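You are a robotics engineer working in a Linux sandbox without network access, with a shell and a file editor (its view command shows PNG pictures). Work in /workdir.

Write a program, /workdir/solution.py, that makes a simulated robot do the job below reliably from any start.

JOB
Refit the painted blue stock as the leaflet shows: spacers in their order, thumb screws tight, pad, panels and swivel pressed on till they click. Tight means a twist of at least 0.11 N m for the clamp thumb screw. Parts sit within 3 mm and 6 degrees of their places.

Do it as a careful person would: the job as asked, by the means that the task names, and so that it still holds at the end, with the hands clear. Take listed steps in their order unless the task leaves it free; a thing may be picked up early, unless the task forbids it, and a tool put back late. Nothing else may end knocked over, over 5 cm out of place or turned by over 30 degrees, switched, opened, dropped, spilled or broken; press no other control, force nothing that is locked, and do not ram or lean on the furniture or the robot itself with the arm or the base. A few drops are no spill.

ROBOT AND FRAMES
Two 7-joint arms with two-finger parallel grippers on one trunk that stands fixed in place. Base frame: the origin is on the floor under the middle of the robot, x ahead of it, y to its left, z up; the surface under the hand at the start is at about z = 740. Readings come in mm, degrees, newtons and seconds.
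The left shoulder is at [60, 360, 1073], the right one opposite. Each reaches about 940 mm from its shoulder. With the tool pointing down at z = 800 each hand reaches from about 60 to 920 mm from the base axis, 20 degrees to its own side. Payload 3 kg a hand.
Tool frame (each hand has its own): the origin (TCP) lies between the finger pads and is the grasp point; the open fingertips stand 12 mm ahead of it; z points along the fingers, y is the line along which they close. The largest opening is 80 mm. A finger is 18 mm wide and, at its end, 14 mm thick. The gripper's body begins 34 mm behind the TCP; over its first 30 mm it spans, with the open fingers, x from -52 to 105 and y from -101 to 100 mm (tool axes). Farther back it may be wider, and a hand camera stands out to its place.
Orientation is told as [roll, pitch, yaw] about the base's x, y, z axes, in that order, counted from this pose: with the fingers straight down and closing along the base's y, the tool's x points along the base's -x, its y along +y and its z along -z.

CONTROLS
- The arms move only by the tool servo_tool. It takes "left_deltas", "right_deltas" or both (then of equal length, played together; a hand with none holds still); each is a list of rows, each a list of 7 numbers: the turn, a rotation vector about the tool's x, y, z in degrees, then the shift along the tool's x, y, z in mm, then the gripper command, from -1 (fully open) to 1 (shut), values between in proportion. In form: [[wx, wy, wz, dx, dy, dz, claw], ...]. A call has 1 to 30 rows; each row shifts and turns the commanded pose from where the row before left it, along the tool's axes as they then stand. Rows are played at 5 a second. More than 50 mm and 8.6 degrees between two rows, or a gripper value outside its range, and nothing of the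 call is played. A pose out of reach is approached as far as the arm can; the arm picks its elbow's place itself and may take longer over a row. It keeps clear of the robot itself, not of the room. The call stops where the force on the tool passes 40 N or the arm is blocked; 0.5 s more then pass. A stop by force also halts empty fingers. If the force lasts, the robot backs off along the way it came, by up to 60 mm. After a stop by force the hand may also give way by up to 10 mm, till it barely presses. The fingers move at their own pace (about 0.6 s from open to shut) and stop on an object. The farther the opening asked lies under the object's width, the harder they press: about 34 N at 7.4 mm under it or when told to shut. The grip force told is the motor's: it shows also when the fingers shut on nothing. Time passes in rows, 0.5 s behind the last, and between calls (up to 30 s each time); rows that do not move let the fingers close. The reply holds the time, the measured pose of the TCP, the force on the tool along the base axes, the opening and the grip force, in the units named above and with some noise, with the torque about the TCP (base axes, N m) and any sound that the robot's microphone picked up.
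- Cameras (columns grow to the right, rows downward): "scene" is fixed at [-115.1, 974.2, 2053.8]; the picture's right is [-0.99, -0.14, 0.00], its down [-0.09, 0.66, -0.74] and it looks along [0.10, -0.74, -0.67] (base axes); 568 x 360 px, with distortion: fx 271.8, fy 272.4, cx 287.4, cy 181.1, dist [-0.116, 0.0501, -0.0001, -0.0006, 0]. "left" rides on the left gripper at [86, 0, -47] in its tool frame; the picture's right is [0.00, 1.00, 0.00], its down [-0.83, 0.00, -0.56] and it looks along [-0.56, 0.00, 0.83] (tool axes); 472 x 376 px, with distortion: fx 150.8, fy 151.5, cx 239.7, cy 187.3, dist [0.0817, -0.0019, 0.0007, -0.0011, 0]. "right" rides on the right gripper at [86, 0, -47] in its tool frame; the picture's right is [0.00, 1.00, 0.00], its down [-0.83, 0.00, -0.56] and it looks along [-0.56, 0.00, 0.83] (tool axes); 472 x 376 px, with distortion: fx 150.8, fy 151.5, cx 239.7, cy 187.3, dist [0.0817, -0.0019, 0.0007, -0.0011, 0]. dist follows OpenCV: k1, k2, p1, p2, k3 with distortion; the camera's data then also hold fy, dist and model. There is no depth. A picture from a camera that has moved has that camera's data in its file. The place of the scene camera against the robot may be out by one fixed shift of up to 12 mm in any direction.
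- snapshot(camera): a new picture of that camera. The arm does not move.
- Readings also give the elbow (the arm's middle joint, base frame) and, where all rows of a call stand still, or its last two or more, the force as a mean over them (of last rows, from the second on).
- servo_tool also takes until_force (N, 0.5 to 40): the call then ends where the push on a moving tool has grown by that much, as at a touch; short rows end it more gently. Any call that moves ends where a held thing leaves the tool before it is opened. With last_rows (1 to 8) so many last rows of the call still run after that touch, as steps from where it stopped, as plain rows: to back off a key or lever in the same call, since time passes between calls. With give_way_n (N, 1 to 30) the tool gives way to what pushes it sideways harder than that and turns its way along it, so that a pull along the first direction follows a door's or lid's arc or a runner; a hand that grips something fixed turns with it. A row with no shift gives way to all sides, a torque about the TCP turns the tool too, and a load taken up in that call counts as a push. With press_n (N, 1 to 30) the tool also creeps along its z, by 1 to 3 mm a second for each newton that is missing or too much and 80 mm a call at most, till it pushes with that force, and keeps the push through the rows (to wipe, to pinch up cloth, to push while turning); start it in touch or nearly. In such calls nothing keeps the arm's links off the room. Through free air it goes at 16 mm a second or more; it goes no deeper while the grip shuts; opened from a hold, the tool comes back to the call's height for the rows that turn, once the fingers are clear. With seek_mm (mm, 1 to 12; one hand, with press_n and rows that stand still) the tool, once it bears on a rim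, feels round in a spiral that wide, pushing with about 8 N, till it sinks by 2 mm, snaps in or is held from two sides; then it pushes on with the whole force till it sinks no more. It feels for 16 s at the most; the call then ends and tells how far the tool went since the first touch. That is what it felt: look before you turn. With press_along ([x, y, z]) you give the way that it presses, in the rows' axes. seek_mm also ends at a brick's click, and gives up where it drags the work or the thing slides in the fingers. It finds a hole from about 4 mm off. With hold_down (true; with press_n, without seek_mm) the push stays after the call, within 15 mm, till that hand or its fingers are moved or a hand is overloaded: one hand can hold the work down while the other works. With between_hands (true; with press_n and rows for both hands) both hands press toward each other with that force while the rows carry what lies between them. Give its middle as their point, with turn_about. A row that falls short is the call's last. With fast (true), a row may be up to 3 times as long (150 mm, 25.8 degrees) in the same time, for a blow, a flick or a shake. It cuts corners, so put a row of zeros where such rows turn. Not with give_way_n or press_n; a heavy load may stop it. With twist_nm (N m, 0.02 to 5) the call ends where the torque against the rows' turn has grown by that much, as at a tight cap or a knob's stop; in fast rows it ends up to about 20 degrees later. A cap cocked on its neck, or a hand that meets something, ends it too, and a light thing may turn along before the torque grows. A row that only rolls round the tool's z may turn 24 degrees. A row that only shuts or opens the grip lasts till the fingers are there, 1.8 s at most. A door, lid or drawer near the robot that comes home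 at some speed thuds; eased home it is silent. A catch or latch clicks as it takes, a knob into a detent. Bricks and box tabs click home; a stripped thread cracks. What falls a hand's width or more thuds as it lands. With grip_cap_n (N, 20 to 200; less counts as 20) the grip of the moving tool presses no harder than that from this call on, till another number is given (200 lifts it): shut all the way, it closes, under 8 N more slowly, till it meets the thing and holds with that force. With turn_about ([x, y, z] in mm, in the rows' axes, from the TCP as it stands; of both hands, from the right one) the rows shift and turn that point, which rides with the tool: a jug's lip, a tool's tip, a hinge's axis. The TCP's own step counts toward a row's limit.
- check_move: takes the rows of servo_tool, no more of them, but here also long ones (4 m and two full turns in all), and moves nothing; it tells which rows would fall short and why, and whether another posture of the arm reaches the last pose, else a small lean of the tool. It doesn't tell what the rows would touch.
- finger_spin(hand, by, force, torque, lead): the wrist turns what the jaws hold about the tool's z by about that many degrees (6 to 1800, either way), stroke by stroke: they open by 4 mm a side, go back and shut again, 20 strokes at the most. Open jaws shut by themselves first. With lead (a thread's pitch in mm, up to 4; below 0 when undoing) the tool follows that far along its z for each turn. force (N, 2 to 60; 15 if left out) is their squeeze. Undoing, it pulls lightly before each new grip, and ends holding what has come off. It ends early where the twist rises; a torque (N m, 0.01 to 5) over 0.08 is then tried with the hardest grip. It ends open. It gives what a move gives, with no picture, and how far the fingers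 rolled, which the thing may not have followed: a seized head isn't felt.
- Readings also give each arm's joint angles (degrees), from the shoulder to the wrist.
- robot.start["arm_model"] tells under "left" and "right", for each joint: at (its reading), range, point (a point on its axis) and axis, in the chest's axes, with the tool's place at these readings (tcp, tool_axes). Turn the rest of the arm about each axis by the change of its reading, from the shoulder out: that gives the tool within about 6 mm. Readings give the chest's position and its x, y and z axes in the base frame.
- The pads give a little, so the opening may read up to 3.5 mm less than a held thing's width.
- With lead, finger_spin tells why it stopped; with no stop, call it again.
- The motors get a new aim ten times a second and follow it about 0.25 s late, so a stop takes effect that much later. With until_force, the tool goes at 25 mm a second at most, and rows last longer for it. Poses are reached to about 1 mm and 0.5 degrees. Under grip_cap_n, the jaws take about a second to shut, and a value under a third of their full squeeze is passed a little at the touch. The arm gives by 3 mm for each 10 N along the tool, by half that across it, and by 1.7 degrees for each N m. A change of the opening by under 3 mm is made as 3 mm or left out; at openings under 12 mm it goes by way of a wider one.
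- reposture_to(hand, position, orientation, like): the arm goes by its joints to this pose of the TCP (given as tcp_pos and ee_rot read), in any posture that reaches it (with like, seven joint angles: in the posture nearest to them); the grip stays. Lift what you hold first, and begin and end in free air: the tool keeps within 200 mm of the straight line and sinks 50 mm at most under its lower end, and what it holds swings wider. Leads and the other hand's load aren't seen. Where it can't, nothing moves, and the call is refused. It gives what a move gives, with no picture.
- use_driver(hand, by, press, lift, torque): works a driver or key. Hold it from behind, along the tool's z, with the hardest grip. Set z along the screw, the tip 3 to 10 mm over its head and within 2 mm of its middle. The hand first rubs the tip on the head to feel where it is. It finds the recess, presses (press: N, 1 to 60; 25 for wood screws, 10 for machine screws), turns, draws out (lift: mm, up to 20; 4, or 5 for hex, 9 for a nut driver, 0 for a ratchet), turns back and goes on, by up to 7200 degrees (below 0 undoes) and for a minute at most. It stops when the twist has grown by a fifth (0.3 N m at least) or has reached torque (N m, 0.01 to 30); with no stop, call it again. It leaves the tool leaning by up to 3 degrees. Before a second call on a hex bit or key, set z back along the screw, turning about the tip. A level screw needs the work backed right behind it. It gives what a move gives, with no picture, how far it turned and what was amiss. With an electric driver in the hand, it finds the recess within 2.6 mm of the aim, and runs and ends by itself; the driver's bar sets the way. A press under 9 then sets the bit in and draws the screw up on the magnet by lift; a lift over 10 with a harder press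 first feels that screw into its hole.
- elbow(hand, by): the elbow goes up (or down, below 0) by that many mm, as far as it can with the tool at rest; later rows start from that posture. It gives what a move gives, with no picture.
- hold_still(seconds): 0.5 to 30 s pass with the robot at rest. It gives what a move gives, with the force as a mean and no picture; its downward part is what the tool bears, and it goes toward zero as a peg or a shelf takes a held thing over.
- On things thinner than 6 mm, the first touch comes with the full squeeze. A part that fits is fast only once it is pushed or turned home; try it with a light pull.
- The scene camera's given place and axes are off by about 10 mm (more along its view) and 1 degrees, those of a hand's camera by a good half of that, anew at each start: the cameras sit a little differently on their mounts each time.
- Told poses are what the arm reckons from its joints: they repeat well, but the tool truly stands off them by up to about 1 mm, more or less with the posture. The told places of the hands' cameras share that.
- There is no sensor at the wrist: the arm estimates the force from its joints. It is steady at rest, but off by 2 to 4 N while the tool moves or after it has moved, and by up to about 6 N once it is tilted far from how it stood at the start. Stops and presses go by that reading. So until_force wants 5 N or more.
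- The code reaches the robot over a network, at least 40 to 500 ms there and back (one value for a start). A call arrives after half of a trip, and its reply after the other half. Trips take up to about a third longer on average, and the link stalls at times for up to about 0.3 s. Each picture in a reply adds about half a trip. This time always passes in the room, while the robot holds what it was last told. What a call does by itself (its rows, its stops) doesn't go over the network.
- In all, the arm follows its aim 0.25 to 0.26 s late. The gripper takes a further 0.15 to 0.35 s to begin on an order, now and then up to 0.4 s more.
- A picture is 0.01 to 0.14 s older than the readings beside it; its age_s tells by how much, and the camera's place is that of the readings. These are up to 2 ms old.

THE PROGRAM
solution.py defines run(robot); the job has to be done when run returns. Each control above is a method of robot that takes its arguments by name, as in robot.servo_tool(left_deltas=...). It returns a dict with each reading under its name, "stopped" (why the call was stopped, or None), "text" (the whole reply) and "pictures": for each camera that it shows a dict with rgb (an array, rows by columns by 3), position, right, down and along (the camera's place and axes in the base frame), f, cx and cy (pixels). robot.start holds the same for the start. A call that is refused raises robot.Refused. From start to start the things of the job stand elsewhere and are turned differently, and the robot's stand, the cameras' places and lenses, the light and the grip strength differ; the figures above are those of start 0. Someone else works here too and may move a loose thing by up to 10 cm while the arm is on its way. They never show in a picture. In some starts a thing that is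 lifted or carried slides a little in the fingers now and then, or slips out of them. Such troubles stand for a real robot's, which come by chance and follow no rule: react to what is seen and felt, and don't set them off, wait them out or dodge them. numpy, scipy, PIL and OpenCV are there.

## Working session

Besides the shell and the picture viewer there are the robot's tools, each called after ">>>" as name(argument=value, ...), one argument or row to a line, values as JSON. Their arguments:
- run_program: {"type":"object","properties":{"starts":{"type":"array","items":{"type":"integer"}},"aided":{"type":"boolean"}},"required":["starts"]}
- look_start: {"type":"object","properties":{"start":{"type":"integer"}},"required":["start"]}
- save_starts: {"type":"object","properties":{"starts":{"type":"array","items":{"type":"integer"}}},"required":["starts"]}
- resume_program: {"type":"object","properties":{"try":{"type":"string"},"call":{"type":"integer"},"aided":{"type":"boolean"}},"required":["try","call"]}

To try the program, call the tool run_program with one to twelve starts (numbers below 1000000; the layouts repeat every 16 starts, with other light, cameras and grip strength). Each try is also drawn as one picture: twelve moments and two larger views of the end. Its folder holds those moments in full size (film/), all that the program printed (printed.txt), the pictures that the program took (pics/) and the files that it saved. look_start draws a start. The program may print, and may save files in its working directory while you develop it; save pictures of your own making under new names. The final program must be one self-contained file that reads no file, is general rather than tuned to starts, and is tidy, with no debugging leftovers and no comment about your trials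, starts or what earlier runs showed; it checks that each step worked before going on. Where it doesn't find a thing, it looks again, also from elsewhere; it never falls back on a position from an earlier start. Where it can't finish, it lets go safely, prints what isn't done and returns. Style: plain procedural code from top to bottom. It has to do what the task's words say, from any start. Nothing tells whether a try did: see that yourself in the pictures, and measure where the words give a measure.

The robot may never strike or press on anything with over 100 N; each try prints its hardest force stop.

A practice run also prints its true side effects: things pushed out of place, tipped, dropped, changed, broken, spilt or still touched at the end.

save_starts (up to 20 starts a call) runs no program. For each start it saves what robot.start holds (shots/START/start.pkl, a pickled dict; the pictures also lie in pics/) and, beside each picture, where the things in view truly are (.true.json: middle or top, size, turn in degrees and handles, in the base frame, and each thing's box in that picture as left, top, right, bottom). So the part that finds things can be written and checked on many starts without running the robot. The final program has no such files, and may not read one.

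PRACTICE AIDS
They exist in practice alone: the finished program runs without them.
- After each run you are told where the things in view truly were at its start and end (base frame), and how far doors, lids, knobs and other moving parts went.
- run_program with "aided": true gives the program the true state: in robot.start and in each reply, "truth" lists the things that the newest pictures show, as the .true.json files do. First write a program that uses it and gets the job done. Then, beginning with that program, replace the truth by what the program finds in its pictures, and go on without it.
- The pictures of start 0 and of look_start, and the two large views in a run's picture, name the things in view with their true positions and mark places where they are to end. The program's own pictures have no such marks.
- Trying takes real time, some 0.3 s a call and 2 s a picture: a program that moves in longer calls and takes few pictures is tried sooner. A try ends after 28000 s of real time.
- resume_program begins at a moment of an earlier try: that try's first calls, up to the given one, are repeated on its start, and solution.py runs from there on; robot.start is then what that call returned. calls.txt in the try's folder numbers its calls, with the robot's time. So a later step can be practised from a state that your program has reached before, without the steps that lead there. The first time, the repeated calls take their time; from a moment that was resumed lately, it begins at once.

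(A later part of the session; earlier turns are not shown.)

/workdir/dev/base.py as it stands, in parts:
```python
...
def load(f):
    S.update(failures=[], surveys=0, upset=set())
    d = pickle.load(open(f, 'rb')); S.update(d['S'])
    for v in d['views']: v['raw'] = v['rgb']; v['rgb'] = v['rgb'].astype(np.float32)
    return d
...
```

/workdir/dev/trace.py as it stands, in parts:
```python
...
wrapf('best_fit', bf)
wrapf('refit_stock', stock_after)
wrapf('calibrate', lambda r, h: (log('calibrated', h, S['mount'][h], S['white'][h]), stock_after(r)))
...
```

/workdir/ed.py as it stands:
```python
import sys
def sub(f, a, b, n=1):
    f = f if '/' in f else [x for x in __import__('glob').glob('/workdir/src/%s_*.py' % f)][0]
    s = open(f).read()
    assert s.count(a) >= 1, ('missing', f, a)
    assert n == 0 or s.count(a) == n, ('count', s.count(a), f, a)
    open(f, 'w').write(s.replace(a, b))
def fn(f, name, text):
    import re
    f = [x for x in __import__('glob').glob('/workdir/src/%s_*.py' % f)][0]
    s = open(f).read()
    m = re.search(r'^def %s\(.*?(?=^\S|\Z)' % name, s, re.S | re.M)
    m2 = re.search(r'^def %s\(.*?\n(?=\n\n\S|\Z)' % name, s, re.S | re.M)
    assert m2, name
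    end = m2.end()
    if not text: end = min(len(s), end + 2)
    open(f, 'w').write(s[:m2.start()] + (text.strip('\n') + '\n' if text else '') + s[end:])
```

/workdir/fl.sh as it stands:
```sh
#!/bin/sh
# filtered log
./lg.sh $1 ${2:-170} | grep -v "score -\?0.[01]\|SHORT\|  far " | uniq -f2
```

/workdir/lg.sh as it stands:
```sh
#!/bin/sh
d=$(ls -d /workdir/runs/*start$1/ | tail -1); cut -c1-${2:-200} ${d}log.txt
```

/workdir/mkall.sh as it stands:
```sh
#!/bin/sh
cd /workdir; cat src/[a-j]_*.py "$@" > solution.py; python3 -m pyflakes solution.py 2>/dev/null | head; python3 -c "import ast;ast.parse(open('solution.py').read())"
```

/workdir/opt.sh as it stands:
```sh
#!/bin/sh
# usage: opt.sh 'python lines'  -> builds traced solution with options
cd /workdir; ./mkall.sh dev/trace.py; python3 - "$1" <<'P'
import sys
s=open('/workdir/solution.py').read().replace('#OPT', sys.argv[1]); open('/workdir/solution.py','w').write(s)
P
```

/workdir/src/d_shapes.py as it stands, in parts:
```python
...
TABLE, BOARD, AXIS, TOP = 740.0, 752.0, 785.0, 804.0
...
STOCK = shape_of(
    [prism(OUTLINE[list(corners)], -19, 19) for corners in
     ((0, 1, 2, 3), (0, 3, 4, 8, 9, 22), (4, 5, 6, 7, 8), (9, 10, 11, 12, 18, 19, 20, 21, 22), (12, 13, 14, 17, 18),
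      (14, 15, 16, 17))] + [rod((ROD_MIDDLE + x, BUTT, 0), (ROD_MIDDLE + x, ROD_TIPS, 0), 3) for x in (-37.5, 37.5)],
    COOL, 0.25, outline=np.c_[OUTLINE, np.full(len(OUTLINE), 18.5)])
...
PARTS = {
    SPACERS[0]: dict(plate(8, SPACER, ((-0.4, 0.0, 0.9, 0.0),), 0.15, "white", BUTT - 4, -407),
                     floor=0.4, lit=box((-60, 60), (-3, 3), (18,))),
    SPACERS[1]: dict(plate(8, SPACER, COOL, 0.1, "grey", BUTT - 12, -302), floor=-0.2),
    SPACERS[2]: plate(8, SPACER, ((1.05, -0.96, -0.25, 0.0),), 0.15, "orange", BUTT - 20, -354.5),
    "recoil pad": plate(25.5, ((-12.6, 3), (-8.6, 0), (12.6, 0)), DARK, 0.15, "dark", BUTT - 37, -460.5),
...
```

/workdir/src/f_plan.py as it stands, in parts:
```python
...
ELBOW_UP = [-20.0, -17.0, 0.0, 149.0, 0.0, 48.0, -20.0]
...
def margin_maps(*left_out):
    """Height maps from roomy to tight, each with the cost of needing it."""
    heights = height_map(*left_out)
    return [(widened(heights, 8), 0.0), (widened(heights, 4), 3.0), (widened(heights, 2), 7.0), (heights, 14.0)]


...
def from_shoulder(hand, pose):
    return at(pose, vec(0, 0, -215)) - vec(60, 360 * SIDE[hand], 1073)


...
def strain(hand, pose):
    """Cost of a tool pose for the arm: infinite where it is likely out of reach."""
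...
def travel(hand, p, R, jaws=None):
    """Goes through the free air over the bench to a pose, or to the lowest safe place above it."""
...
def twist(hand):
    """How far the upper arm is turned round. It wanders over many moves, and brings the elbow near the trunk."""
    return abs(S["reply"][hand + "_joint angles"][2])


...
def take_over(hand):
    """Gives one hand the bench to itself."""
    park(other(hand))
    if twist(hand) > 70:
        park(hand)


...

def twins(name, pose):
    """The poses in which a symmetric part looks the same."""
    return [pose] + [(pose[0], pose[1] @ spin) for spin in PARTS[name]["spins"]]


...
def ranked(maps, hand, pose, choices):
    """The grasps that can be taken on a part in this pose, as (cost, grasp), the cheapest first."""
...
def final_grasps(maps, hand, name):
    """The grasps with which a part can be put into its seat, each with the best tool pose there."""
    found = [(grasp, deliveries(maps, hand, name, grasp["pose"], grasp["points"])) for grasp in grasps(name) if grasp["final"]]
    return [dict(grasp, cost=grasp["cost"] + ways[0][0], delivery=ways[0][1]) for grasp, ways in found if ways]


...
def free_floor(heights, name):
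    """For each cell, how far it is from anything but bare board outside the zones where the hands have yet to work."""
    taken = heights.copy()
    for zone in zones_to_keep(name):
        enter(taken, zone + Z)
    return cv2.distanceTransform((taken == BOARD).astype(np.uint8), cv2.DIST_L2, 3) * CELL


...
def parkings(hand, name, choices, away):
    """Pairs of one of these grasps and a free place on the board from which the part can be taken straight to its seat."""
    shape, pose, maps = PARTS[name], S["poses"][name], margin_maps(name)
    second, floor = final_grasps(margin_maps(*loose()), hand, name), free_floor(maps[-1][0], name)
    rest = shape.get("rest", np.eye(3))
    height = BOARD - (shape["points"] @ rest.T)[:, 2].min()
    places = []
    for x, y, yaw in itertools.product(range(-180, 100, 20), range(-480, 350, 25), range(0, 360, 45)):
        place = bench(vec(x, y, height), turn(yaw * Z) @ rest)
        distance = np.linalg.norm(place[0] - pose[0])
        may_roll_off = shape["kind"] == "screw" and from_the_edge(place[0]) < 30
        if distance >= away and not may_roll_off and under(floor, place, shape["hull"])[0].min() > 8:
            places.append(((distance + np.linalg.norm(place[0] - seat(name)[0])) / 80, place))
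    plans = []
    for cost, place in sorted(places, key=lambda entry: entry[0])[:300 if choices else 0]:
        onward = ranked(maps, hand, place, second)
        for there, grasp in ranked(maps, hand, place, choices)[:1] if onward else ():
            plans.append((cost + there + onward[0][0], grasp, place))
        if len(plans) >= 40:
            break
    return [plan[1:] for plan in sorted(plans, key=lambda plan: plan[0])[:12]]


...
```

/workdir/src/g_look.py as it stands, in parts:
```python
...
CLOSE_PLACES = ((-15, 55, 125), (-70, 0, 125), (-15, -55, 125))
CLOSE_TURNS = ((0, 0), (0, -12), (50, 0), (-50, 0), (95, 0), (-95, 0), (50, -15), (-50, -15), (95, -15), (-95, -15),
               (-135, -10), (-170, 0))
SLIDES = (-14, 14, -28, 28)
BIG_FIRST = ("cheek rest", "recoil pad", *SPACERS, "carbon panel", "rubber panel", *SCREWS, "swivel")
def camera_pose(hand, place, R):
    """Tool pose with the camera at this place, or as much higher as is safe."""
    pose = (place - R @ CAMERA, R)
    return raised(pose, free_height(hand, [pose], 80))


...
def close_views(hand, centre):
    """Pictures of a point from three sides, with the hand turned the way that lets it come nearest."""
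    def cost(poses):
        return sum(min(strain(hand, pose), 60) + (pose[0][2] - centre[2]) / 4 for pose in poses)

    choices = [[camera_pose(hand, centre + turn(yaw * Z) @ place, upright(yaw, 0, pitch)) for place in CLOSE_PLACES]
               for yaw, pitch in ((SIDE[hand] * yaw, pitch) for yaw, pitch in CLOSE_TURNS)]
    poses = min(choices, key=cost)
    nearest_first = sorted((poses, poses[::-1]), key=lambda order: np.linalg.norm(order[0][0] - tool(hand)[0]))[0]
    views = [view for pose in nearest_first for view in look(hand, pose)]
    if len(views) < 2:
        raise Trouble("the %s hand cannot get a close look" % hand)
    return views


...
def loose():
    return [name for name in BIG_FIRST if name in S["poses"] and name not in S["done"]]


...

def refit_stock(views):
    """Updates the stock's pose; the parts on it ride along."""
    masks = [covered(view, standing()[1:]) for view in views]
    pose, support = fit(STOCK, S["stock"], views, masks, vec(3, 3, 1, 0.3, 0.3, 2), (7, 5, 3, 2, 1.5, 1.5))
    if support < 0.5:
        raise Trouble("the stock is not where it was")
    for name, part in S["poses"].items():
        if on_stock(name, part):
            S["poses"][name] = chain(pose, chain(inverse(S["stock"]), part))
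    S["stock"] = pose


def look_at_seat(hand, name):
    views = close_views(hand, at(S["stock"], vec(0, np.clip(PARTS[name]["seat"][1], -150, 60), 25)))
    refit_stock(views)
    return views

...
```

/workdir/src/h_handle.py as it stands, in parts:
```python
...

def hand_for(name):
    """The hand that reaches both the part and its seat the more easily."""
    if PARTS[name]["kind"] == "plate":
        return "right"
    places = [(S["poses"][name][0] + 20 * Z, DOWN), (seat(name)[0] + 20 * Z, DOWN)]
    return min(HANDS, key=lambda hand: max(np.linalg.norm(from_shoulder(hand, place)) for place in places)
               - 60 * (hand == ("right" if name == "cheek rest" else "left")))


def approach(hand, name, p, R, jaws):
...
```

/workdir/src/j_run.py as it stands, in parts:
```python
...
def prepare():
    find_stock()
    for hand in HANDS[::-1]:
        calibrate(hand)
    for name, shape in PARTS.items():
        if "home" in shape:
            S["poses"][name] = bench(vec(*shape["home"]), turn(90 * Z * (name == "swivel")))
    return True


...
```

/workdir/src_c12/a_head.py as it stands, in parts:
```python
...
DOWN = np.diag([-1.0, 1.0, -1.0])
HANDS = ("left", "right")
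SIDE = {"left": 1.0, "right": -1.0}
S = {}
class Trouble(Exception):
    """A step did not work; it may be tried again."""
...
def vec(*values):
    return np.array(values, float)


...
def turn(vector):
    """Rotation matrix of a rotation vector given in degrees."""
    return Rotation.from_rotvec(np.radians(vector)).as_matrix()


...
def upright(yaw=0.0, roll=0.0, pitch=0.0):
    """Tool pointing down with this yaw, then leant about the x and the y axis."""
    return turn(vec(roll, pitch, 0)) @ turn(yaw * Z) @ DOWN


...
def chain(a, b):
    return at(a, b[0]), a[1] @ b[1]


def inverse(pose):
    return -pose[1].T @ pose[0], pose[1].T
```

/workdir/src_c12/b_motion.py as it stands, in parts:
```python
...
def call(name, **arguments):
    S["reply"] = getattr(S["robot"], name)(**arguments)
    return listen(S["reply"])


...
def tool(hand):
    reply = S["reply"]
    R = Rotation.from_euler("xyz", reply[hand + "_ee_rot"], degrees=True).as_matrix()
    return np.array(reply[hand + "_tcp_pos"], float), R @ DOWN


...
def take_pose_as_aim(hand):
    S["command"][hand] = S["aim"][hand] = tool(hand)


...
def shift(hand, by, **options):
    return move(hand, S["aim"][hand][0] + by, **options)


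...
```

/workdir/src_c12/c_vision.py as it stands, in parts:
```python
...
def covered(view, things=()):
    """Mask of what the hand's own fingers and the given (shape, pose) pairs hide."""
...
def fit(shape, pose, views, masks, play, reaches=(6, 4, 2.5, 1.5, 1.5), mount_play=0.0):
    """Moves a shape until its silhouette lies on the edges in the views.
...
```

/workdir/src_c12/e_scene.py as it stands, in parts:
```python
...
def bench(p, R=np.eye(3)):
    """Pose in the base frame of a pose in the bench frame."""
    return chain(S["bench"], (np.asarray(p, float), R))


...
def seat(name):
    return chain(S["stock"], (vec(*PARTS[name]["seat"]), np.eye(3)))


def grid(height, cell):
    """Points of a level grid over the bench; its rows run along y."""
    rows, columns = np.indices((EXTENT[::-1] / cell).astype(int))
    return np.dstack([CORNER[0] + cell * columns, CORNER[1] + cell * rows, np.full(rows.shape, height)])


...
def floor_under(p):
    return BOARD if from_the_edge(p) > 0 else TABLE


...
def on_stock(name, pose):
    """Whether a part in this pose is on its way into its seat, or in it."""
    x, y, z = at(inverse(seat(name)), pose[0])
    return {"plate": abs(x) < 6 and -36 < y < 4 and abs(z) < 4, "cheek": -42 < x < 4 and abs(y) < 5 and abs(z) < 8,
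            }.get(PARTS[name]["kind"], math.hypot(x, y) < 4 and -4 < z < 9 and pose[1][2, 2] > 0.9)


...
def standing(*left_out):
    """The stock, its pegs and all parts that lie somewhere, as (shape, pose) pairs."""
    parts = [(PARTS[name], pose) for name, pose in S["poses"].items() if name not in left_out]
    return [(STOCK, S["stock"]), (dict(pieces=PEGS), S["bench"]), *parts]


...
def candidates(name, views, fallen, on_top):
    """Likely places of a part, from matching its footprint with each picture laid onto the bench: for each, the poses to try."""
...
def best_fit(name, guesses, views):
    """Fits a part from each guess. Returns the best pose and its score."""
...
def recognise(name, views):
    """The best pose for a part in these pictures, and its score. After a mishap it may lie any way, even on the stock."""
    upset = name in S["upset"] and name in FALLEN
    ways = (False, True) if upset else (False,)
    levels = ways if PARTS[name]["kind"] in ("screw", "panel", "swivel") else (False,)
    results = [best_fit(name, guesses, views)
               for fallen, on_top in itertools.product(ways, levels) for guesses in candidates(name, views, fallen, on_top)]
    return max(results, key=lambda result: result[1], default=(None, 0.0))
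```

```bash
cd /workdir && awk '$1>=625 && $1<=716' runs/081_start75/log.txt | grep -v "unreachable\|score" | cut -c1-230; sed -n '655,670p;707,716p' runs/081_start75/calls.txt | cut -c1-200; python3 - <<'P'
import pickle
for n in ('state0644','state0709','state0715'):
    d=pickle.load(open('runs/081_start75/%s.pkl'%n,'rb')); r=d['reply']
    print(n,{k:r[k] for k in r if k.startswith(('left_tcp','left_ee','left_joint','left_elbow'))})
d=pickle.load(open('runs/081_start75/fit098.pkl','rb')); r=d['S']['reply']
print({k:r[k] for k in r if k.startswith(('left_tcp','left_ee','left_joint','left_elbow'))})
P
```

```text
 625   935       fingers rolled: 720.0
 631   983       fingers rolled: 1.0
 631   983       STOP the twist at the wrist rose to the torque asked for
 644  1015    stock [ -0.    0.8 784.9] yaw -0.2 err [ 0.2  0.1 -0.1] yaw 0.0
 644  1015   home first thumb screw
 644  1015 PART second thumb screw real 672
 656  1025    stock [ -0.3   0.8 784.5] yaw 0.0 err [-0.1  0.1 -0.5] yaw 0.0
 707  1036 TROUBLE <run_path>.Trouble: the second thumb screw cannot be gripped for its seat ['f', 'refit', 'bring', 'fetch']
 708  1110       SHORT left [  0.    0.  -30.9] at [408.  322.4 834.1] [7.2, 7.0, -134.6] J [-97.0, 46.2, 82.6, 161.4, -92.1, 41.8, -68.7] F [ 0.7 -1.7 -0.6]
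 709  1112 PART second thumb screw real 822
 709  1112   survey
 710  1113       SHORT left [ -41.9 -176.7 -165. ] at [408.1 323.3 835. ] [6.9, 6.6, -133.6] J [-97.2, 46.1, 83.0, 161.4, -91.0, 42.2, -68.5] F [ 0.8 -1.7 -1.5]
 711  1114       SHORT left [ -41.9 -176.7 -165. ] at [408.1 323.3 835. ] [6.9, 6.6, -133.6] J [-97.2, 46.1, 83.0, 161.4, -91.0, 42.2, -68.5] F [ 0.8 -1.8 -1.4]
 712  1115       SHORT left [   0.1    0.  -145. ] at [408.2 323.3 835. ] [6.9, 6.6, -133.6] J [-97.2, 46.1, 83.0, 161.4, -91.0, 42.2, -68.5] F [ 0.8 -1.8 -1.4]
 713  1115       STOP stopped (left hand): the force on the tool passed its limit at 60 N (the readings are from after the stop); the commanded pose is now the measured one
 713  1117 TROUBLE <run_path>.Trouble: the left arm does not get out of the way ['f', 'refit', 'f', 'survey', 'take_over', 'park']
 715  1120 PART second thumb screw real 826
 715  1120   survey
655 1024.8 s servo_tool
656 1025.0 s snapshot
657 1026.1 s check_move
658 1028.4 s servo_tool
659 1029.4 s servo_tool
660 1030.5 s servo_tool
661 1030.7 s snapshot
662 1031.1 s check_move
663 1032.2 s servo_tool
664 1033.4 s servo_tool
665 1033.6 s snapshot
666 1033.9 s check_move
667 1035.1 s servo_tool
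668 1036.2 s servo_tool
669 1036.5 s snapshot
670 1042.7 s check_move
707 1109.4 s check_move
708 1110.3 s servo_tool
709 1112.0 s servo_tool
710 1113.1 s servo_tool
711 1114.0 s servo_tool
712 1115.0 s servo_tool
713 1116.7 s reposture_to
714 1119.0 s servo_tool
715 1119.9 s servo_tool
716 1123.9 s servo_tool
state0644 {'left_tcp_pos': [575.0, -79.8, 878.4], 'left_ee_rot': [7.1, 7.0, -134.5], 'left_joint angles': [-12.3, 62.8, 69.4, 98.6, -74.6, 65.8, -54.6], 'left_elbow': [364.3, 347.0, 1191.9]}
state0709 {'left_tcp_pos': [407.9, 322.4, 834.1], 'left_ee_rot': [7.2, 7.0, -134.6], 'left_joint angles': [-97.0, 46.2, 82.6, 161.4, -92.1, 41.8, -68.7], 'left_elbow': [113.1, 603.9, 1284.1]}
state0715 {'left_tcp_pos': [393.1, 369.8, 865.2], 'left_ee_rot': [-9.4, 7.2, -121.2], 'left_joint angles': [-106.5, 32.2, 99.7, 160.1, -61.3, 50.8, -73.8], 'left_elbow': [93.9, 532.9, 1347.9]}
{'left_tcp_pos': [408.0, 322.4, 834.1], 'left_ee_rot': [7.2, 7.0, -134.6], 'left_joint angles': [-97.0, 46.2, 82.6, 161.4, -92.1, 41.8, -68.7], 'left_elbow': [113.1, 603.9, 1284.1]}
```

```bash
cd /workdir && python3 - <<'P'
from ed import *
sub('g','''CLOSE_TURNS = ((0, 0), (0, -12), (50, 0), (-50, 0), (95, 0), (-95, 0), (50, -15), (-50, -15), (95, -15), (-95, -15),
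               (-135, -10), (-170, 0))
''','''CLOSE_TURNS = ((0, 0), (0, -12), (50, 0), (-50, 0), (95, 0), (-95, 0))
FAR_TURNS = ((50, -15), (-50, -15), (95, -15), (-95, -15), (-135, -10), (-170, 0))
''')
sub('g','''    choices = [[camera_pose(hand, centre + turn(yaw * Z) @ place, upright(yaw, 0, pitch)) for place in CLOSE_PLACES]
               for yaw, pitch in ((SIDE[hand] * yaw, pitch) for yaw, pitch in CLOSE_TURNS)]
    poses = min(choices, key=cost)
''','''    def round_it(yaw, pitch):
        return [camera_pose(hand, centre + turn(yaw * Z) @ place, upright(yaw, 0, pitch)) for place in CLOSE_PLACES]

    for turns in (CLOSE_TURNS, CLOSE_TURNS + FAR_TURNS):
        poses = min((round_it(SIDE[hand] * yaw, pitch) for yaw, pitch in turns), key=cost)
        if sum(strain(hand, pose) < math.inf for pose in poses) > 1:
            break
''')
P
./opt.sh "
RESUME=['081_start75/fit098']
def EXP():
    h='left'
    def show(t): log(t, tool(h)[0], S['reply']['left_joint angles'], S['reply']['left_elbow'], S['reply']['stopped'], S['reply']['text'][:200].replace('\n',' '))
    take_pose_as_aim(h)
    for by in (vec(0,0,100), vec(60,0,0), vec(60,0,30), vec(100,0,100), vec(0,-60,0), vec(0,60,0)):
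        p,R=tool(h); rows=rows_between(h,(p,R),(p+by,R),20)
        log(by, S['robot'].check_move(left_deltas=rows)['text'][:300].replace('\n',' '))
    shift(h,vec(60,0,0),step=10); show('out')
    shift(h,vec(0,0,100),step=10); show('up')
    shift(h,vec(60,0,0),step=10); show('out')
    shift(h,vec(0,0,60),step=10); show('up')
"
```

```text
(no output)
```

>>> resume_program(
  try="081_start75",
  call=669,
  aided=true,
)

```text
start 75: the program ran to its end; ended at 1047 s after 10 calls; force stops 0; side effects: none; picture: runs/082_start75/film.png
truly, at the start (base frame, mm): white butt spacer middle [585.0, -364.0, 771.0], turned 0.0 degrees; grey butt spacer middle [585.0, -259.0, 771.0], turned 0.0 degrees; orange butt spacer middle [585.0, -312.0, 771.0], turned 0.0 degrees; blue cheek rest middle [432.0, -436.0, 771.0], turned 103.0 degrees; black recoil pad middle [585.0, -418.0, 771.0], turned 0.0 degrees; clamp thumb screw middle [526.0, 247.0, 765.0], turned 147.0 degrees; clamp thumb screw middle [481.0, 343.0, 761.0], turned 156.0 degrees; carbon side panel middle [415.0, 144.0, 760.0], turned -77.0 degrees; rubber grip panel middle [662.0, 319.0, 763.0], turned -47.0 degrees; push button swivel middle [419.0, 245.0, 784.0], turned 0.0 degrees; blue butt stock middle [576.0, 42.0, 785.0], turned -90.0 degrees; stock leaflet middle [870.0, 2.0, 873.0], turned -108.0 degrees; wooden rod handle middle [810.0, 445.0, 811.0], turned -90.0 degrees; beige work board middle [530.0, -30.0, 764.0], turned -90.0 degrees
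truly, at the end (base frame, mm): white butt spacer middle [578.0, -128.0, 784.0], turned 0.0 degrees; grey butt spacer middle [578.0, -136.0, 784.0], turned 0.0 degrees; orange butt spacer middle [577.0, -144.0, 784.0], turned 0.0 degrees; blue cheek rest middle [537.0, -30.0, 785.0], turned -90.0 degrees; black recoil pad middle [577.0, -161.0, 785.0], turned 0.0 degrees; clamp thumb screw middle [481.0, 343.0, 762.0], turned 156.0 degrees; carbon side panel middle [415.0, 144.0, 760.0], turned -77.0 degrees; rubber grip panel middle [664.0, 319.0, 762.0], turned -44.0 degrees; push button swivel middle [420.0, 245.0, 784.0], turned 0.0 degrees; brass rod guide middle [665.0, 495.0, 767.0], turned -90.0 degrees; wooden rod handle middle [810.0, 445.0, 811.0], turned -90.0 degrees; blue butt stock middle [576.0, 44.0, 785.0], turned -90.0 degrees; patch tin middle [665.0, 590.0, 767.0], turned -90.0 degrees; yellow spout cap middle [760.0, 515.0, 772.0], turned -90.0 degrees; beige work board middle [530.0, -30.0, 764.0], turned -90.0 degrees; red spout cap middle [760.0, 595.0, 772.0], turned -90.0 degrees
```

```bash
cd /workdir && ./lg.sh 75 330 | grep -v unreachable
```

```text
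   1  1036 [  0.   0. 100.] left hand would fall short: row 1, 2, 3, 4, 5 (row 1: the arm would meet the robot's body; short by 20.0 mm and 0.0 degrees; another posture of the arm reaches the last pose)
   2  1036 [60.  0.  0.] every row is in reach
   3  1036 [60.  0. 30.] every row is in reach
   4  1036 [100.   0. 100.] every row is in reach
   5  1036 [  0. -60.   0.] every row is in reach
   6  1036 [ 0. 60.  0.] left hand would fall short: row 1, 2, 3 (row 1: the arm would meet the robot's body; short by 16.0 mm and 0.0 degrees; another posture of the arm reaches the last pose)
   7  1040 out [467.7 322.3 833.5] [-86.2, 47.9, 77.6, 151.5, -88.0, 43.6, -71.6] [156.9, 601.1, 1272.2] None time_s: 1039.8 left_tcp_pos: [467.7, 322.3, 833.5] left_ee_rot: [6.7, 7.1, -134.6] left_ft_force: [-1.6, -1.8, -1.4] left_moment: [0.33, -0.21, 0.17] left_grip_width: 79.6 left_grasp_force: 0.1 left_j
   8  1043 up [467.5 322.5 934.7] [-102.4, 50.5, 101.7, 153.8, -69.9, 53.4, -82.3] [88.9, 605.1, 1286.9] None time_s: 1042.8 left_tcp_pos: [467.5, 322.5, 934.7] left_ee_rot: [7.2, 6.9, -134.6] left_ft_force: [-1.0, -1.6, -1.9] left_moment: [0.26, 0.13, 0.2] left_grip_width: 79.6 left_grasp_force: 0.1 left_joi
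   9  1045 out [528.4 322.2 934.1] [-90.3, 48.2, 93.4, 143.2, -68.5, 52.9, -84.4] [141.0, 593.1, 1286.9] None time_s: 1044.9 left_tcp_pos: [528.4, 322.2, 934.1] left_ee_rot: [7.1, 6.9, -134.6] left_ft_force: [-2.5, -1.7, 0.3] left_moment: [0.04, -0.13, 0.08] left_grip_width: 79.6 left_grasp_force: 0.1 left_jo
  10  1047 up [527.3 322.5 993.8] [-95.8, 49.8, 104.2, 141.8, -61.4, 59.9, -88.0] [115.9, 595.0, 1291.9] None time_s: 1047.0 left_tcp_pos: [527.3, 322.5, 993.8] left_ee_rot: [7.1, 7.0, -134.6] left_ft_force: [1.2, -1.8, -1.8] left_moment: [0.22, 0.09, 0.06] left_grip_width: 79.6 left_grasp_force: 0.1 left_joi
```

```bash
cd /workdir && python3 - <<'P'
from ed import *
fn('f','park','''
def get_up(hand):
    """Lifts a hand well over the bench. Near the trunk or at full stretch, that works only towards the middle of its reach."""
    for inward in (0, 1):
        take_pose_as_aim(hand)
        x, _, z = tool(hand)[0]
        if z < 970:
            shift(hand, (980 - z) * Z + inward * np.clip(550 - x, -150, 150) * X, step=20)
    if tool(hand)[0][2] < 950:
        raise Trouble("the %s arm does not get up" % hand)


def park(hand):
    """Takes a hand to its own side, with the elbow up. An arm that is too wound up for that goes by its joints."""
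    place = [450.0, 500.0 * SIDE[hand], 1000.0]
    if np.linalg.norm(tool(hand)[0] - place) > 10:
        with contextlib.suppress(Trouble):
            travel(hand, place, upright())
    if np.linalg.norm(tool(hand)[0] - place) < 10 and twist(hand) < 15:
        return
    get_up(hand)
    with contextlib.suppress(S["robot"].Refused):
        call("reposture_to", hand=hand, position=place, orientation=[0.0, 0.0, 0.0], like=ELBOW_UP)
    take_pose_as_aim(hand)
    if np.linalg.norm(tool(hand)[0] - place) > 10:
        raise Trouble("the %s arm does not get out of the way" % hand)
''')
sub('f','twist(hand) > 70','twist(hand) > 55')
# the hand that will go on with a part
fn('h','hand_for','')
sub('f','''def twins(name, pose):''','''def hand_for(name, pose=None):
    """The hand that reaches both the part, where it lies or in this pose, and its seat the more easily."""
    if PARTS[name]["kind"] == "plate":
        return "right"
    places = [((pose or S["poses"][name])[0] + 20 * Z, DOWN), (seat(name)[0] + 20 * Z, DOWN)]
    return min(HANDS, key=lambda hand: max(np.linalg.norm(from_shoulder(hand, place)) for place in places)
               - 60 * (hand == ("right" if name == "cheek rest" else "left")))


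def twins(name, pose):''')
sub('f','''    second, floor = final_grasps(margin_maps(*loose()), hand, name), free_floor(maps[-1][0], name)
''','''    bare, floor = margin_maps(*loose()), free_floor(maps[-1][0], name)
    second = {either: final_grasps(bare, either, name) for either in HANDS}
''')
sub('f','''        onward = ranked(maps, hand, place, second)
''','''        onward = ranked(maps, hand_for(name, place), place, second[hand_for(name, place)])
''')
P
head -12 src/h_handle.py; grep -n "hand_for" src/*.py
```

```text
# ---------------------------------------------------------------- handling parts

def approach(hand, name, p, R, jaws):
    """Lowers the fingers beside a loose part, after a last look whether it is still there.

    The pose counts as a failure until the caller strikes it off.
    """
    S["failures"].append((p, R))
    travel(hand, p, R, jaws)
    if forget_missing([snap(hand)], [name]):
src/f_plan.py:210:def hand_for(name, pose=None):
src/f_plan.py:328:        onward = ranked(maps, hand_for(name, place), place, second[hand_for(name, place)])
src/h_handle.py:98:    hand = hand_for(name)
src/j_run.py:12:        hand = hand_for(name)
src/j_run.py:70:    hand = hand_for(name)
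src/j_run.py:98:            hand = hand_for(name)
```

```bash
cd /workdir && python3 - <<'P'
from ed import *
fn('f','hand_for','''
def hand_for(name):
    """The hand that reaches both the part and its seat the more easily."""
    if PARTS[name]["kind"] == "plate":
        return "right"
    places = [(S["poses"][name][0] + 20 * Z, DOWN), (seat(name)[0] + 20 * Z, DOWN)]
    return min(HANDS, key=lambda hand: max(np.linalg.norm(from_shoulder(hand, place)) for place in places)
               - 60 * (hand == ("right" if name == "cheek rest" else "left")))
''')
sub('f','''    bare, floor = margin_maps(*loose()), free_floor(maps[-1][0], name)
    second = {either: final_grasps(bare, either, name) for either in HANDS}
''','''    finisher = hand_for(name) if shape["kind"] == "plate" else hand
    second, floor = final_grasps(margin_maps(*loose()), finisher, name), free_floor(maps[-1][0], name)
''')
sub('f','''ranked(maps, hand_for(name, place), place, second[hand_for(name, place)])''','''ranked(maps, finisher, place, second)''')
P
ls runs/081_start83/state*|head -4; ./opt.sh "RESUME=['081_start83/state0229']; ORDER=ORDER[:3]; MAXTRY=5"
```

```text
runs/081_start83/state0089.pkl
runs/081_start83/state0192.pkl
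runs/081_start83/state0229.pkl
runs/081_start83/state0244.pkl
```

>>> resume_program(
  try="081_start83",
  call=229,
  aided=true,
)

```text
start 83: the program ran to its end; ended at 628 s after 231 calls; force stops 0; side effects: none; picture: runs/083_start83/film.png
truly, at the start (base frame, mm): white butt spacer middle [635.0, -364.0, 771.0], turned 0.0 degrees; grey butt spacer middle [635.0, -259.0, 771.0], turned 0.0 degrees; orange butt spacer middle [635.0, -312.0, 771.0], turned 0.0 degrees; blue cheek rest middle [457.0, -405.0, 771.0], turned -170.0 degrees; black recoil pad middle [635.0, -418.0, 771.0], turned 0.0 degrees; clamp thumb screw middle [766.0, 185.0, 749.0], turned -37.0 degrees; clamp thumb screw middle [477.0, 54.0, 766.0], turned 89.0 degrees; carbon side panel middle [755.0, 100.0, 748.0], turned -87.0 degrees; rubber grip panel middle [563.0, 367.0, 762.0], turned -144.0 degrees; push button swivel middle [469.0, 245.0, 784.0], turned 0.0 degrees; blue butt stock middle [626.0, 42.0, 785.0], turned -90.0 degrees; beige work board middle [580.0, -30.0, 764.0], turned -90.0 degrees; stock leaflet middle [891.0, -59.0, 873.0], turned -86.0 degrees
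truly, at the end (base frame, mm): white butt spacer middle [627.0, -127.0, 784.0], turned 0.0 degrees; grey butt spacer middle [627.0, -135.0, 784.0], turned 0.0 degrees; orange butt spacer middle [627.0, -143.0, 784.0], turned 0.0 degrees; blue cheek rest middle [458.0, -405.0, 771.0], turned -170.0 degrees; black recoil pad middle [635.0, -417.0, 771.0], turned 0.0 degrees; clamp thumb screw middle [766.0, 185.0, 749.0], turned -37.0 degrees; clamp thumb screw middle [474.0, 85.0, 762.0], turned -119.0 degrees; carbon side panel middle [755.0, 100.0, 748.0], turned -87.0 degrees; rubber grip panel middle [563.0, 368.0, 762.0], turned -144.0 degrees; blue butt stock middle [626.0, 45.0, 785.0], turned -90.0 degrees; beige work board middle [580.0, -29.0, 764.0], turned -90.0 degrees; stock leaflet middle [891.0, -59.0, 873.0], turned -86.0 degrees
done
```

```bash
cd /workdir && ./fl.sh 83 170 | grep -v "leaflet\|inhand\|feel" | head -50;  awk '/PART swivel/{f=1} f' runs/081_start75/log.txt | grep -v "leaflet\|feel\|score -\?0.[01]\|SHORT" | cut -c1-190 | uniq -f2 | head -70
```

```text
 229   306 PART grey spacer real 95
 229   306   recover grey spacer
 241   315    fit grey spacer score 0.63 at [   6.9 -321.5  764.4] yaw 0.1 tilt 108.0 | err [-0.9  0.2  1.4] true yaw 0.0 tilt 158 pics [1]
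 243   320   nudge grey spacer from [ -74.2 -317.6  777.7] (array([12., -0.,  0.]), 0.1588099581412286) by [70.   0.2  0. ]
 264   350    fit grey spacer score 0.65 at [  72.3 -322.9  762.9] yaw -0.4 tilt 108.5 | err [-0.5 -0.  -0.1] true yaw 0.0 tilt 159 pics [5]
 264   350    fit grey spacer score 0.64 at [  72.3 -322.9  762.9] yaw -0.4 tilt 108.5 | err [-0.5 -0.  -0.1] true yaw 0.0 tilt 159 pics [5]
 264   350    fit grey spacer score 0.26 at [  72.5 -319.1  758.7] yaw -2.1 tilt 90.2 | err [-0.3  3.8 -4.3] true yaw 0.0 tilt 159 pics [5]
 268   358   carry grey spacer to [-140.   120.   771.2] yaw 135
 268   358   pick right grey spacer cost 1.5 lean [18.5  0.9] yaw -1 at [57.   9.5  0. ] cant None
 276   378     shut on 38.4 miss [ 0.2 -0.2  0.1] F [-1.   0.9  1.5] J [-5.1, 51.6, 9.9, 87.6, 16.0, 42.8, -10.0]
 277   379    picked w 38.4
 277   379   pass_on right taker at [-20.   0.  20.] z [ 0.1  0.  -1. ] to [-140.   120.   771.2]
 285   398     shut on 7.3 miss [ 0.3  0.4 -0.1] F [-1.   1.4  1. ] J [11.8, 16.6, 15.1, 116.5, 48.2, 61.6, -32.6]
 290   409   passed [11.9, 16.7, 15.1, 116.4, 47.9, 61.6, -32.5] [-144.2, 29.9, 125.3, 147.3, -30.3, 55.3, 3.6]
 311   446    fit grey spacer score 0.49 at [-140.8  121.2  771.4] yaw 45.3 tilt 1.8 | err [-0.9  0.5  0.4] true yaw 45.0 tilt 90 pics [9]
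 311   446    fit grey spacer score 0.48 at [-140.7  121.   771.4] yaw 45.3 tilt 1.1 | err [-0.7  0.3  0.4] true yaw 45.0 tilt 90 pics [9]
 323   458    stock [ -1.2   3.1 784.1] yaw 0.0 err [-0.9  0.8 -0.9] yaw 0.0
 335   469    fit grey spacer score 0.51 at [-140.9  121.   771.5] yaw 45.3 tilt 1.3 | err [-0.9  0.3  0.5] true yaw 45.0 tilt 90 pics [15]
 336   469   pick right grey spacer cost 13.5 lean [1.  0.9] yaw 45 at [ 0.  0. 20.] cant 0
 342   477     shut on 7.2 miss [ 0.2 -0.2  0.3] F [-0.7 -0.5  2.7] J [30.7, 46.7, 22.1, 96.4, -22.3, 41.2, 18.5]
 343   479    picked w 7.2
 351   494      press right 12 at [   0.6 -211.2  791.6] F [-2.2 -2.4 12.3]
 382   534    stock [ -1.4   3.5 784.2] yaw 0.0 err [-1.1  1.2 -0.8] yaw 0.0
 382   534    fit grey spacer score 0.51 at [   0.1 -176.1  784.2] yaw 0.3 tilt 0.1 | err [-0.1  0.6  0.2] true yaw 0.0 tilt 90 pics [19]
 382   534   home grey spacer
 382   534 PART orange spacer real 208
 394   544    stock [ -1.3   3.5 783.9] yaw 0.0 err [-1.   1.2 -1.1] yaw 0.0
 406   553    fit orange spacer score 0.60 at [   7.  -353.   771.4] yaw 0.1 tilt 0.5 | err [-0.7  0.7  0.4] true yaw 0.0 tilt 90 pics [25]
 407   553   pick right orange spacer cost 13.5 lean [-0.5  0.1] yaw 0 at [ 0.  0. 20.] cant 0
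 412   560     shut on 7.2 miss [0.2 0.2 0.3] F [-1.4  0.7  1. ] J [-4.3, 32.0, 8.6, 120.1, -10.8, 28.9, 12.7]
 413   562    picked w 7.2
 422   576      press right 12 at [   0.8 -211.9  791.4] F [-3.9 -0.4 12.2]
 455   617    stock [ -1.2   3.7 784. ] yaw 0.0 err [-0.9  0.4 -1. ] yaw 0.0
 455   617    fit orange spacer score 0.65 at [   0.2 -184.3  784.2] yaw 0.3 tilt 0.1 | err [0.  0.4 0.2] true yaw 0.0 tilt 90 pics [29]
 455   617   home orange spacer
 459   628 END real 250
 460   628 FINAL grey spacer [-0.8 -0.5 -1. ] yaw 90.0 tilt 90
 460   628 FINAL orange spacer [-0.8 -0.5 -1. ] yaw 90.0 tilt 90
 986  1603 PART swivel real 1083
 998  1612    stock [  0.8  12.5 784.3] yaw -1.2 err [ 1.   0.8 -0.7] yaw -1.0
1022  1636 TROUBLE <run_path>.Trouble: the swivel is not where it was ['f', 'refit', 'bring', 'fetch', 'locate']
1024  1640 PART swivel real 1101
1024  1640   survey
1053  1668   recover swivel
1066  1693    fit swivel score 0.38 at [-163.7  214.3  767.7] yaw -90.3 tilt 0.9 | err [ -6.8   0.2 -10.6] true yaw 0.0 tilt 0 pics [160]
1078  1716 TROUBLE <run_path>.Trouble: the swivel is not where it was ['f', 'refit', 'f', 'recover', 'locate']
1080  1731 PART swivel real 1165
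1080  1731   survey
1110  1759    far swivel score 0.23 at [-156.2  220.3  766.4] yaw -91.2 tilt 2.0 | err [  0.7   6.3 -12. ] true yaw 0.0 tilt 0 pics [166]
1110  1759   recover swivel
1123  1780 TROUBLE <run_path>.Trouble: the swivel is not where it was ['f', 'refit', 'f', 'recover', 'locate']
1125  1801 PART swivel real 1214
1125  1801   survey
1154  1828    far swivel score 0.35 at [-161.6  211.1  762.7] yaw -90.2 tilt 1.7 | err [ -4.6  -3.1 -15.7] true yaw 0.0 tilt 0 pics [176]
1154  1828    far swivel score 0.27 at [  26.6 -140.8  811.2] yaw -85.3 tilt 83.5 | err [ 183.9 -361.    27.9] true yaw 0.0 tilt 0 pics [176]
1154  1828   recover swivel
1167  1852 TROUBLE <run_path>.Trouble: the swivel is not where it was ['f', 'refit', 'f', 'recover', 'locate']
1169  1865 PART swivel real 1256
1169  1865   survey
1198  1893   recover swivel
1212  1920    fit swivel score 0.55 at [-155.9  214.7  778.5] yaw -90.3 tilt 1.5 | err [0.8 0.6 0.2] true yaw 0.0 tilt 0 pics [193]
1224  1940    fit swivel score 0.44 at [-155.8  214.9  779.2] yaw -90.7 tilt 1.4 | err [1.3 0.7 0.9] true yaw 0.0 tilt 0 pics [196]
1237  1962    stock [  0.5  12.2 784.4] yaw -1.0 err [ 0.7  0.5 -0.6] yaw -1.0
1249  1974    fit swivel score 0.44 at [-155.9  214.8  779.4] yaw -90.7 tilt 1.2 | err [1.2 0.7 1. ] true yaw 0.0 tilt 0 pics [202]
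1250  1974   pick left swivel cost 0.0 lean [-0.2  1.2] yaw 10 at [0.  0.  8.5] cant 0
1254  1982     shut on 12.7 miss [-0.1 -0.3  0. ] F [ 0.1 -3.7  1.7] J [20.7, 12.8, -3.3, 158.3, 8.5, 9.9, 19.7]
1255  1983    picked w 12.7
1258  1985       heard: thud
1258  1985       STOP stopped in row 7 (left hand): the held thing left the tool; the commanded pose is now the measured one
1258  1987 TROUBLE <run_path>.Trouble: the swivel has slipped ['f', 'refit', 'bring', 'drop_in', 'travel', 'check_grip']
1260  1989 PART swivel real 1324
1260  1989   recover swivel
1273  2001 TROUBLE <run_path>.Trouble: the swivel is not where it was ['f', 'refit', 'f', 'recover', 'locate']
1275  2019 PART swivel real 1349
1275  2019   survey
1305  2050    far swivel score 0.32 at [-107.6  125.3  765.5] yaw -114.4 tilt 1.5 | err [ 1.1  0.9 -0.9] true yaw -26.0 tilt 0 pics [209]
1305  2050    far swivel score 0.21 at [-72.   22.4 804.4] yaw 1.5 tilt 68.2 | err [  41.6 -102.1   34.5] true yaw -26.0 tilt 0 pics [209]
1305  2050   recover swivel
1319  2075    fit swivel score 0.48 at [-108.3  124.9  767.6] yaw -117.5 tilt 3.1 | err [0.6 0.5 1.2] true yaw -26.0 tilt 0 pics [216]
1319  2075    fit swivel score 0.49 at [-108.2  124.9  767.6] yaw -117.4 tilt 2.4 | err [0.6 0.5 1.3] true yaw -26.0 tilt 0 pics [216]
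1332  2096    stock [  0.2  12.  784.3] yaw -0.9 err [ 0.4  0.3 -0.7] yaw -1.0
1345  2107    fit swivel score 0.49 at [-108.1  124.9  767.3] yaw -117.2 tilt 3.0 | err [0.8 0.4 1. ] true yaw -26.0 tilt 0 pics [222]
1346  2107   pick left swivel cost 1.9 lean [-0.6 -4.6] yaw -16 at [0.  0.  8.5] cant 0
1351  2118     shut on 12.7 miss [-0.2 -0.3 -0. ] F [-0.1 -1.7  1.7] J [23.3, 21.6, 0.1, 147.1, -12.6, 6.8, 19.8]
1352  2119    picked w 12.7
1358  2126    inhand swivel shift [-0.1  0.9  2.2] turn [ 0.5  1.3 -0. ] w 12.7 at [  32.5 -133.2  829.7] yaw 179.0 tilt 1.6 | err [ 0.3 -2.1 -1.6] true yaw -91.0 tilt 3 pic 226
1369  2141       heard: snap
1369  2142      press left 12 at [  29.2 -133.9  818. ] F [-1.7 -2.4 11.1]
1385  2158    stock [ -0.   12.  784.2] yaw -1.0 err [ 0.2  0.3 -0.8] yaw -1.0
1385  2158    fit swivel score 0.40 at [  30.2 -133.8  809.2] yaw -0.9 tilt 0.5 | err [ 0.8 -0.5 -0.1] true yaw -91.0 tilt 0 pics [227]
1385  2158   home swivel
1386  2163 END real 1428
1387  2163 FINAL white spacer [ 0.2 -0.5 -1. ] yaw 90.0 tilt 90
1387  2163 FINAL grey spacer [-0.7 -0.5 -1. ] yaw 90.0 tilt 90
1387  2163 FINAL orange spacer [-0.5 -0.5 -1. ] yaw 90.0 tilt 90
1387  2163 FINAL recoil pad [-0.2 -0.5  0. ] yaw 90.0 tilt 90
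1387  2163 FINAL cheek rest [-2.4 -0.2  0. ] yaw 0.0 tilt 1
1387  2163 FINAL first thumb screw [-0.7  0.  -0.2] yaw 256.0 tilt 0
1387  2163 FINAL second thumb screw [-0.3  0.  -0.2] yaw -42.0 tilt 0
1387  2163 FINAL rubber panel [-0.7  0.  -0.1] yaw 0.0 tilt 0
1387  2163 FINAL carbon panel [-0.5 -0.1  0.4] yaw 0.0 tilt 0
1387  2163 FINAL swivel [-0.8 -0.1 -1.2] yaw 0.0 tilt 0
```

```bash
cd /workdir && python3 - <<'P'
from ed import *
sub('e','''def grid(height, cell):''','''def home(name):
    """The pose of a part in its rack or holder."""
    return bench(vec(*PARTS[name]["home"]), turn(90 * Z * (name == "swivel")))


def grid(height, cell):''')
sub('e','''    results = [best_fit(name, guesses, views)
               for fallen, on_top in itertools.product(ways, levels) for guesses in candidates(name, views, fallen, on_top)]
    return max(results, key=lambda result: result[1], default=(None, 0.0))
''','''    places = [guesses for fallen, on_top in itertools.product(ways, levels) for guesses in candidates(name, views, fallen, on_top)]
    places += [[home(name)]] if "home" in PARTS[name] else []
    return max((best_fit(name, guesses, views) for guesses in places), key=lambda result: result[1], default=(None, 0.0))
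''')
sub('j','''    for name, shape in PARTS.items():
        if "home" in shape:
            S["poses"][name] = bench(vec(*shape["home"]), turn(90 * Z * (name == "swivel")))
''','''    S["poses"] = {name: home(name) for name in PARTS if "home" in PARTS[name]}
''')
fn('g','refit_stock','''
def refit_stock(views):
    """Updates the stock's pose; the parts on it ride along. Beyond its play between the pegs, the whole board has slid."""
    masks = [covered(view, standing()[1:]) for view in views]
    pose, support = fit(STOCK, S["stock"], views, masks, vec(3, 3, 1, 0.3, 0.3, 2), (7, 5, 3, 2, 1.5, 1.5))
    if support < 0.5:
        raise Trouble("the stock is not where it was")
    slide = (pose[0] - S["bench"][0]) * vec(1, 1, 0)
    slide *= np.linalg.norm(slide) > 7
    for name, (p, R) in S["poses"].items():
        if on_stock(name, (p, R)):
            S["poses"][name] = chain(pose, chain(inverse(S["stock"]), (p, R)))
        elif floor_under(p) == BOARD:
            S["poses"][name] = p + slide, R
    S["stock"], S["bench"] = pose, (S["bench"][0] + slide, S["bench"][1])
''')
P
grep -B5 "TROUBLE" runs/081_start74/log.txt runs/081_start79/log.txt -h | grep -v "score -\?0.[01]" | cut -c1-200; grep -B3 "passed its" runs/081_start81/log.txt | cut -c1-140; grep -h "FINAL cheek" runs/081*/log.txt runs/078*/log.txt | cut -c17-70 | tr '\n' ';'
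```

```text
  89    90    far second thumb screw score 0.40 at [-103.1  -49.   765.1] yaw -33.9 tilt 88.3 | err [ 101.7 -371.    -0.3] true yaw -105.0 tilt 90 pics [15]
 102   112    fit first thumb screw score 0.40 at [-191.7  345.   766.4] yaw 149.1 tilt 88.8 | err [0.3 0.3 1.1] true yaw -105.0 tilt 90 pics [22]
 103   112   carry first thumb screw to [-80.  245.  766.5] yaw -45
 103   112   pick left first thumb screw cost 22.3 lean [-19.4   9.9] yaw -27 at [19.4  0.   4. ] cant 0
 107   137     shut on 0.0 miss [1.9 1.6 4.9] F [0.3 0.3 9.9] J [20.2, 29.6, -39.6, 132.4, 45.6, 51.1, -82.7]
 108   138 TROUBLE <run_path>.Trouble: the first thumb screw was not gripped well ['secure_screws', 'f', 'carry', 'f', 'pick']
--
 680   994    stock [ -0.7   1.8 784.8] yaw -0.1 err [-1.5  0.9 -0.2] yaw 0.0
 694  1006    fit second thumb screw score 0.44 at [-119.   268.1  767. ] yaw 156.3 tilt 88.4 | err [-1.9  1.1  0.6] true yaw -15.0 tilt 90 pics [98]
 695  1006   carry second thumb screw to [-80.  245.  766.5] yaw -45
 695  1006   pick left second thumb screw cost 22.3 lean [-20.7   5.3] yaw -14 at [19.4  0.   4. ] cant 0
 703  1041     shut on 0.0 miss [1.6 0.7 3.9] F [-0.5  0.2 11. ] J [-28.5, 22.1, 22.8, 140.3, 23.4, 29.2, -43.0]
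 704  1043 TROUBLE <run_path>.Trouble: the second thumb screw was not gripped well ['f', 'refit', 'bring', 'fetch', 'rearrange', 'f', 'carry', 'f', 'pick']
 892  1681      press left 14 at [ 23.6 -48.2 826.3] F [-6.1  2.6 14.3]
 893  1683      press left 22 at [ 23.6 -48.3 826.2] F [-7.7  1.6 20.3]
 894  1683       heard: snap
 894  1683       STOP stopped in row 3 (left hand): the force on the tool passed its limit at 40 N (the readings are from after the stop); t
 cheek rest [-1.4  0.8  0. ] yaw -1.0 tilt 1; cheek rest [-0.4  0.8  0. ] yaw 0.0 tilt 1; cheek rest [-2.4 -0.2  0. ] yaw 0.0 tilt 1; cheek rest [-2.4  0.8  0. ] yaw 0.0 tilt 1; cheek rest [-0.4 -0.2  0. ] yaw 1.0 tilt 1; cheek rest [-2.4 -0.2  0. ] yaw 0.0 tilt 1; cheek rest [-0.1  0.2  0. ] yaw 1.0 tilt 1; cheek rest [-2.4 -0.2  0. ] yaw 0.0 tilt 1; cheek rest [-1.4  0.8  0. ] yaw -1.0 tilt 1; cheek rest [-1.4 -0.2  0. ] yaw 1.0 tilt 1; cheek rest [-130.7 -374.5  -14. ] yaw -80.0 tilt 0; cheek rest [-1.4 -0.2  0. ] yaw 0.0 tilt 1; cheek rest [-1.4 -0.2  0. ] yaw 1.0 tilt 1; cheek rest [-2.4  0.8  0. ] yaw 0.0 tilt 1; cheek rest [-2.4 -1.2  0. ] yaw 1.0 tilt 1; cheek rest [-0.7 -0.5  0. ] yaw 0.0 tilt 1; cheek rest [-1.4 -0.2  0. ] yaw 0.0 tilt 1; cheek rest [-1.4 -0.2  0. ] yaw 0.0 tilt 1; cheek rest [-1.4 -0.2  0. ] yaw 0.0 tilt 1; cheek rest [-0.1  0.2  0. ] yaw 1.0 tilt 1; cheek rest [-0.4  0.8  0. ] yaw 0.0 tilt 1; cheek rest [-1.1  0.2  0. ] yaw 1.0 tilt 1; cheek rest [-1.4 -0.2  0. ] yaw -1.0 tilt 1; cheek rest [-1.4 -0.2  0. ] yaw 0.0 tilt 1;
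```

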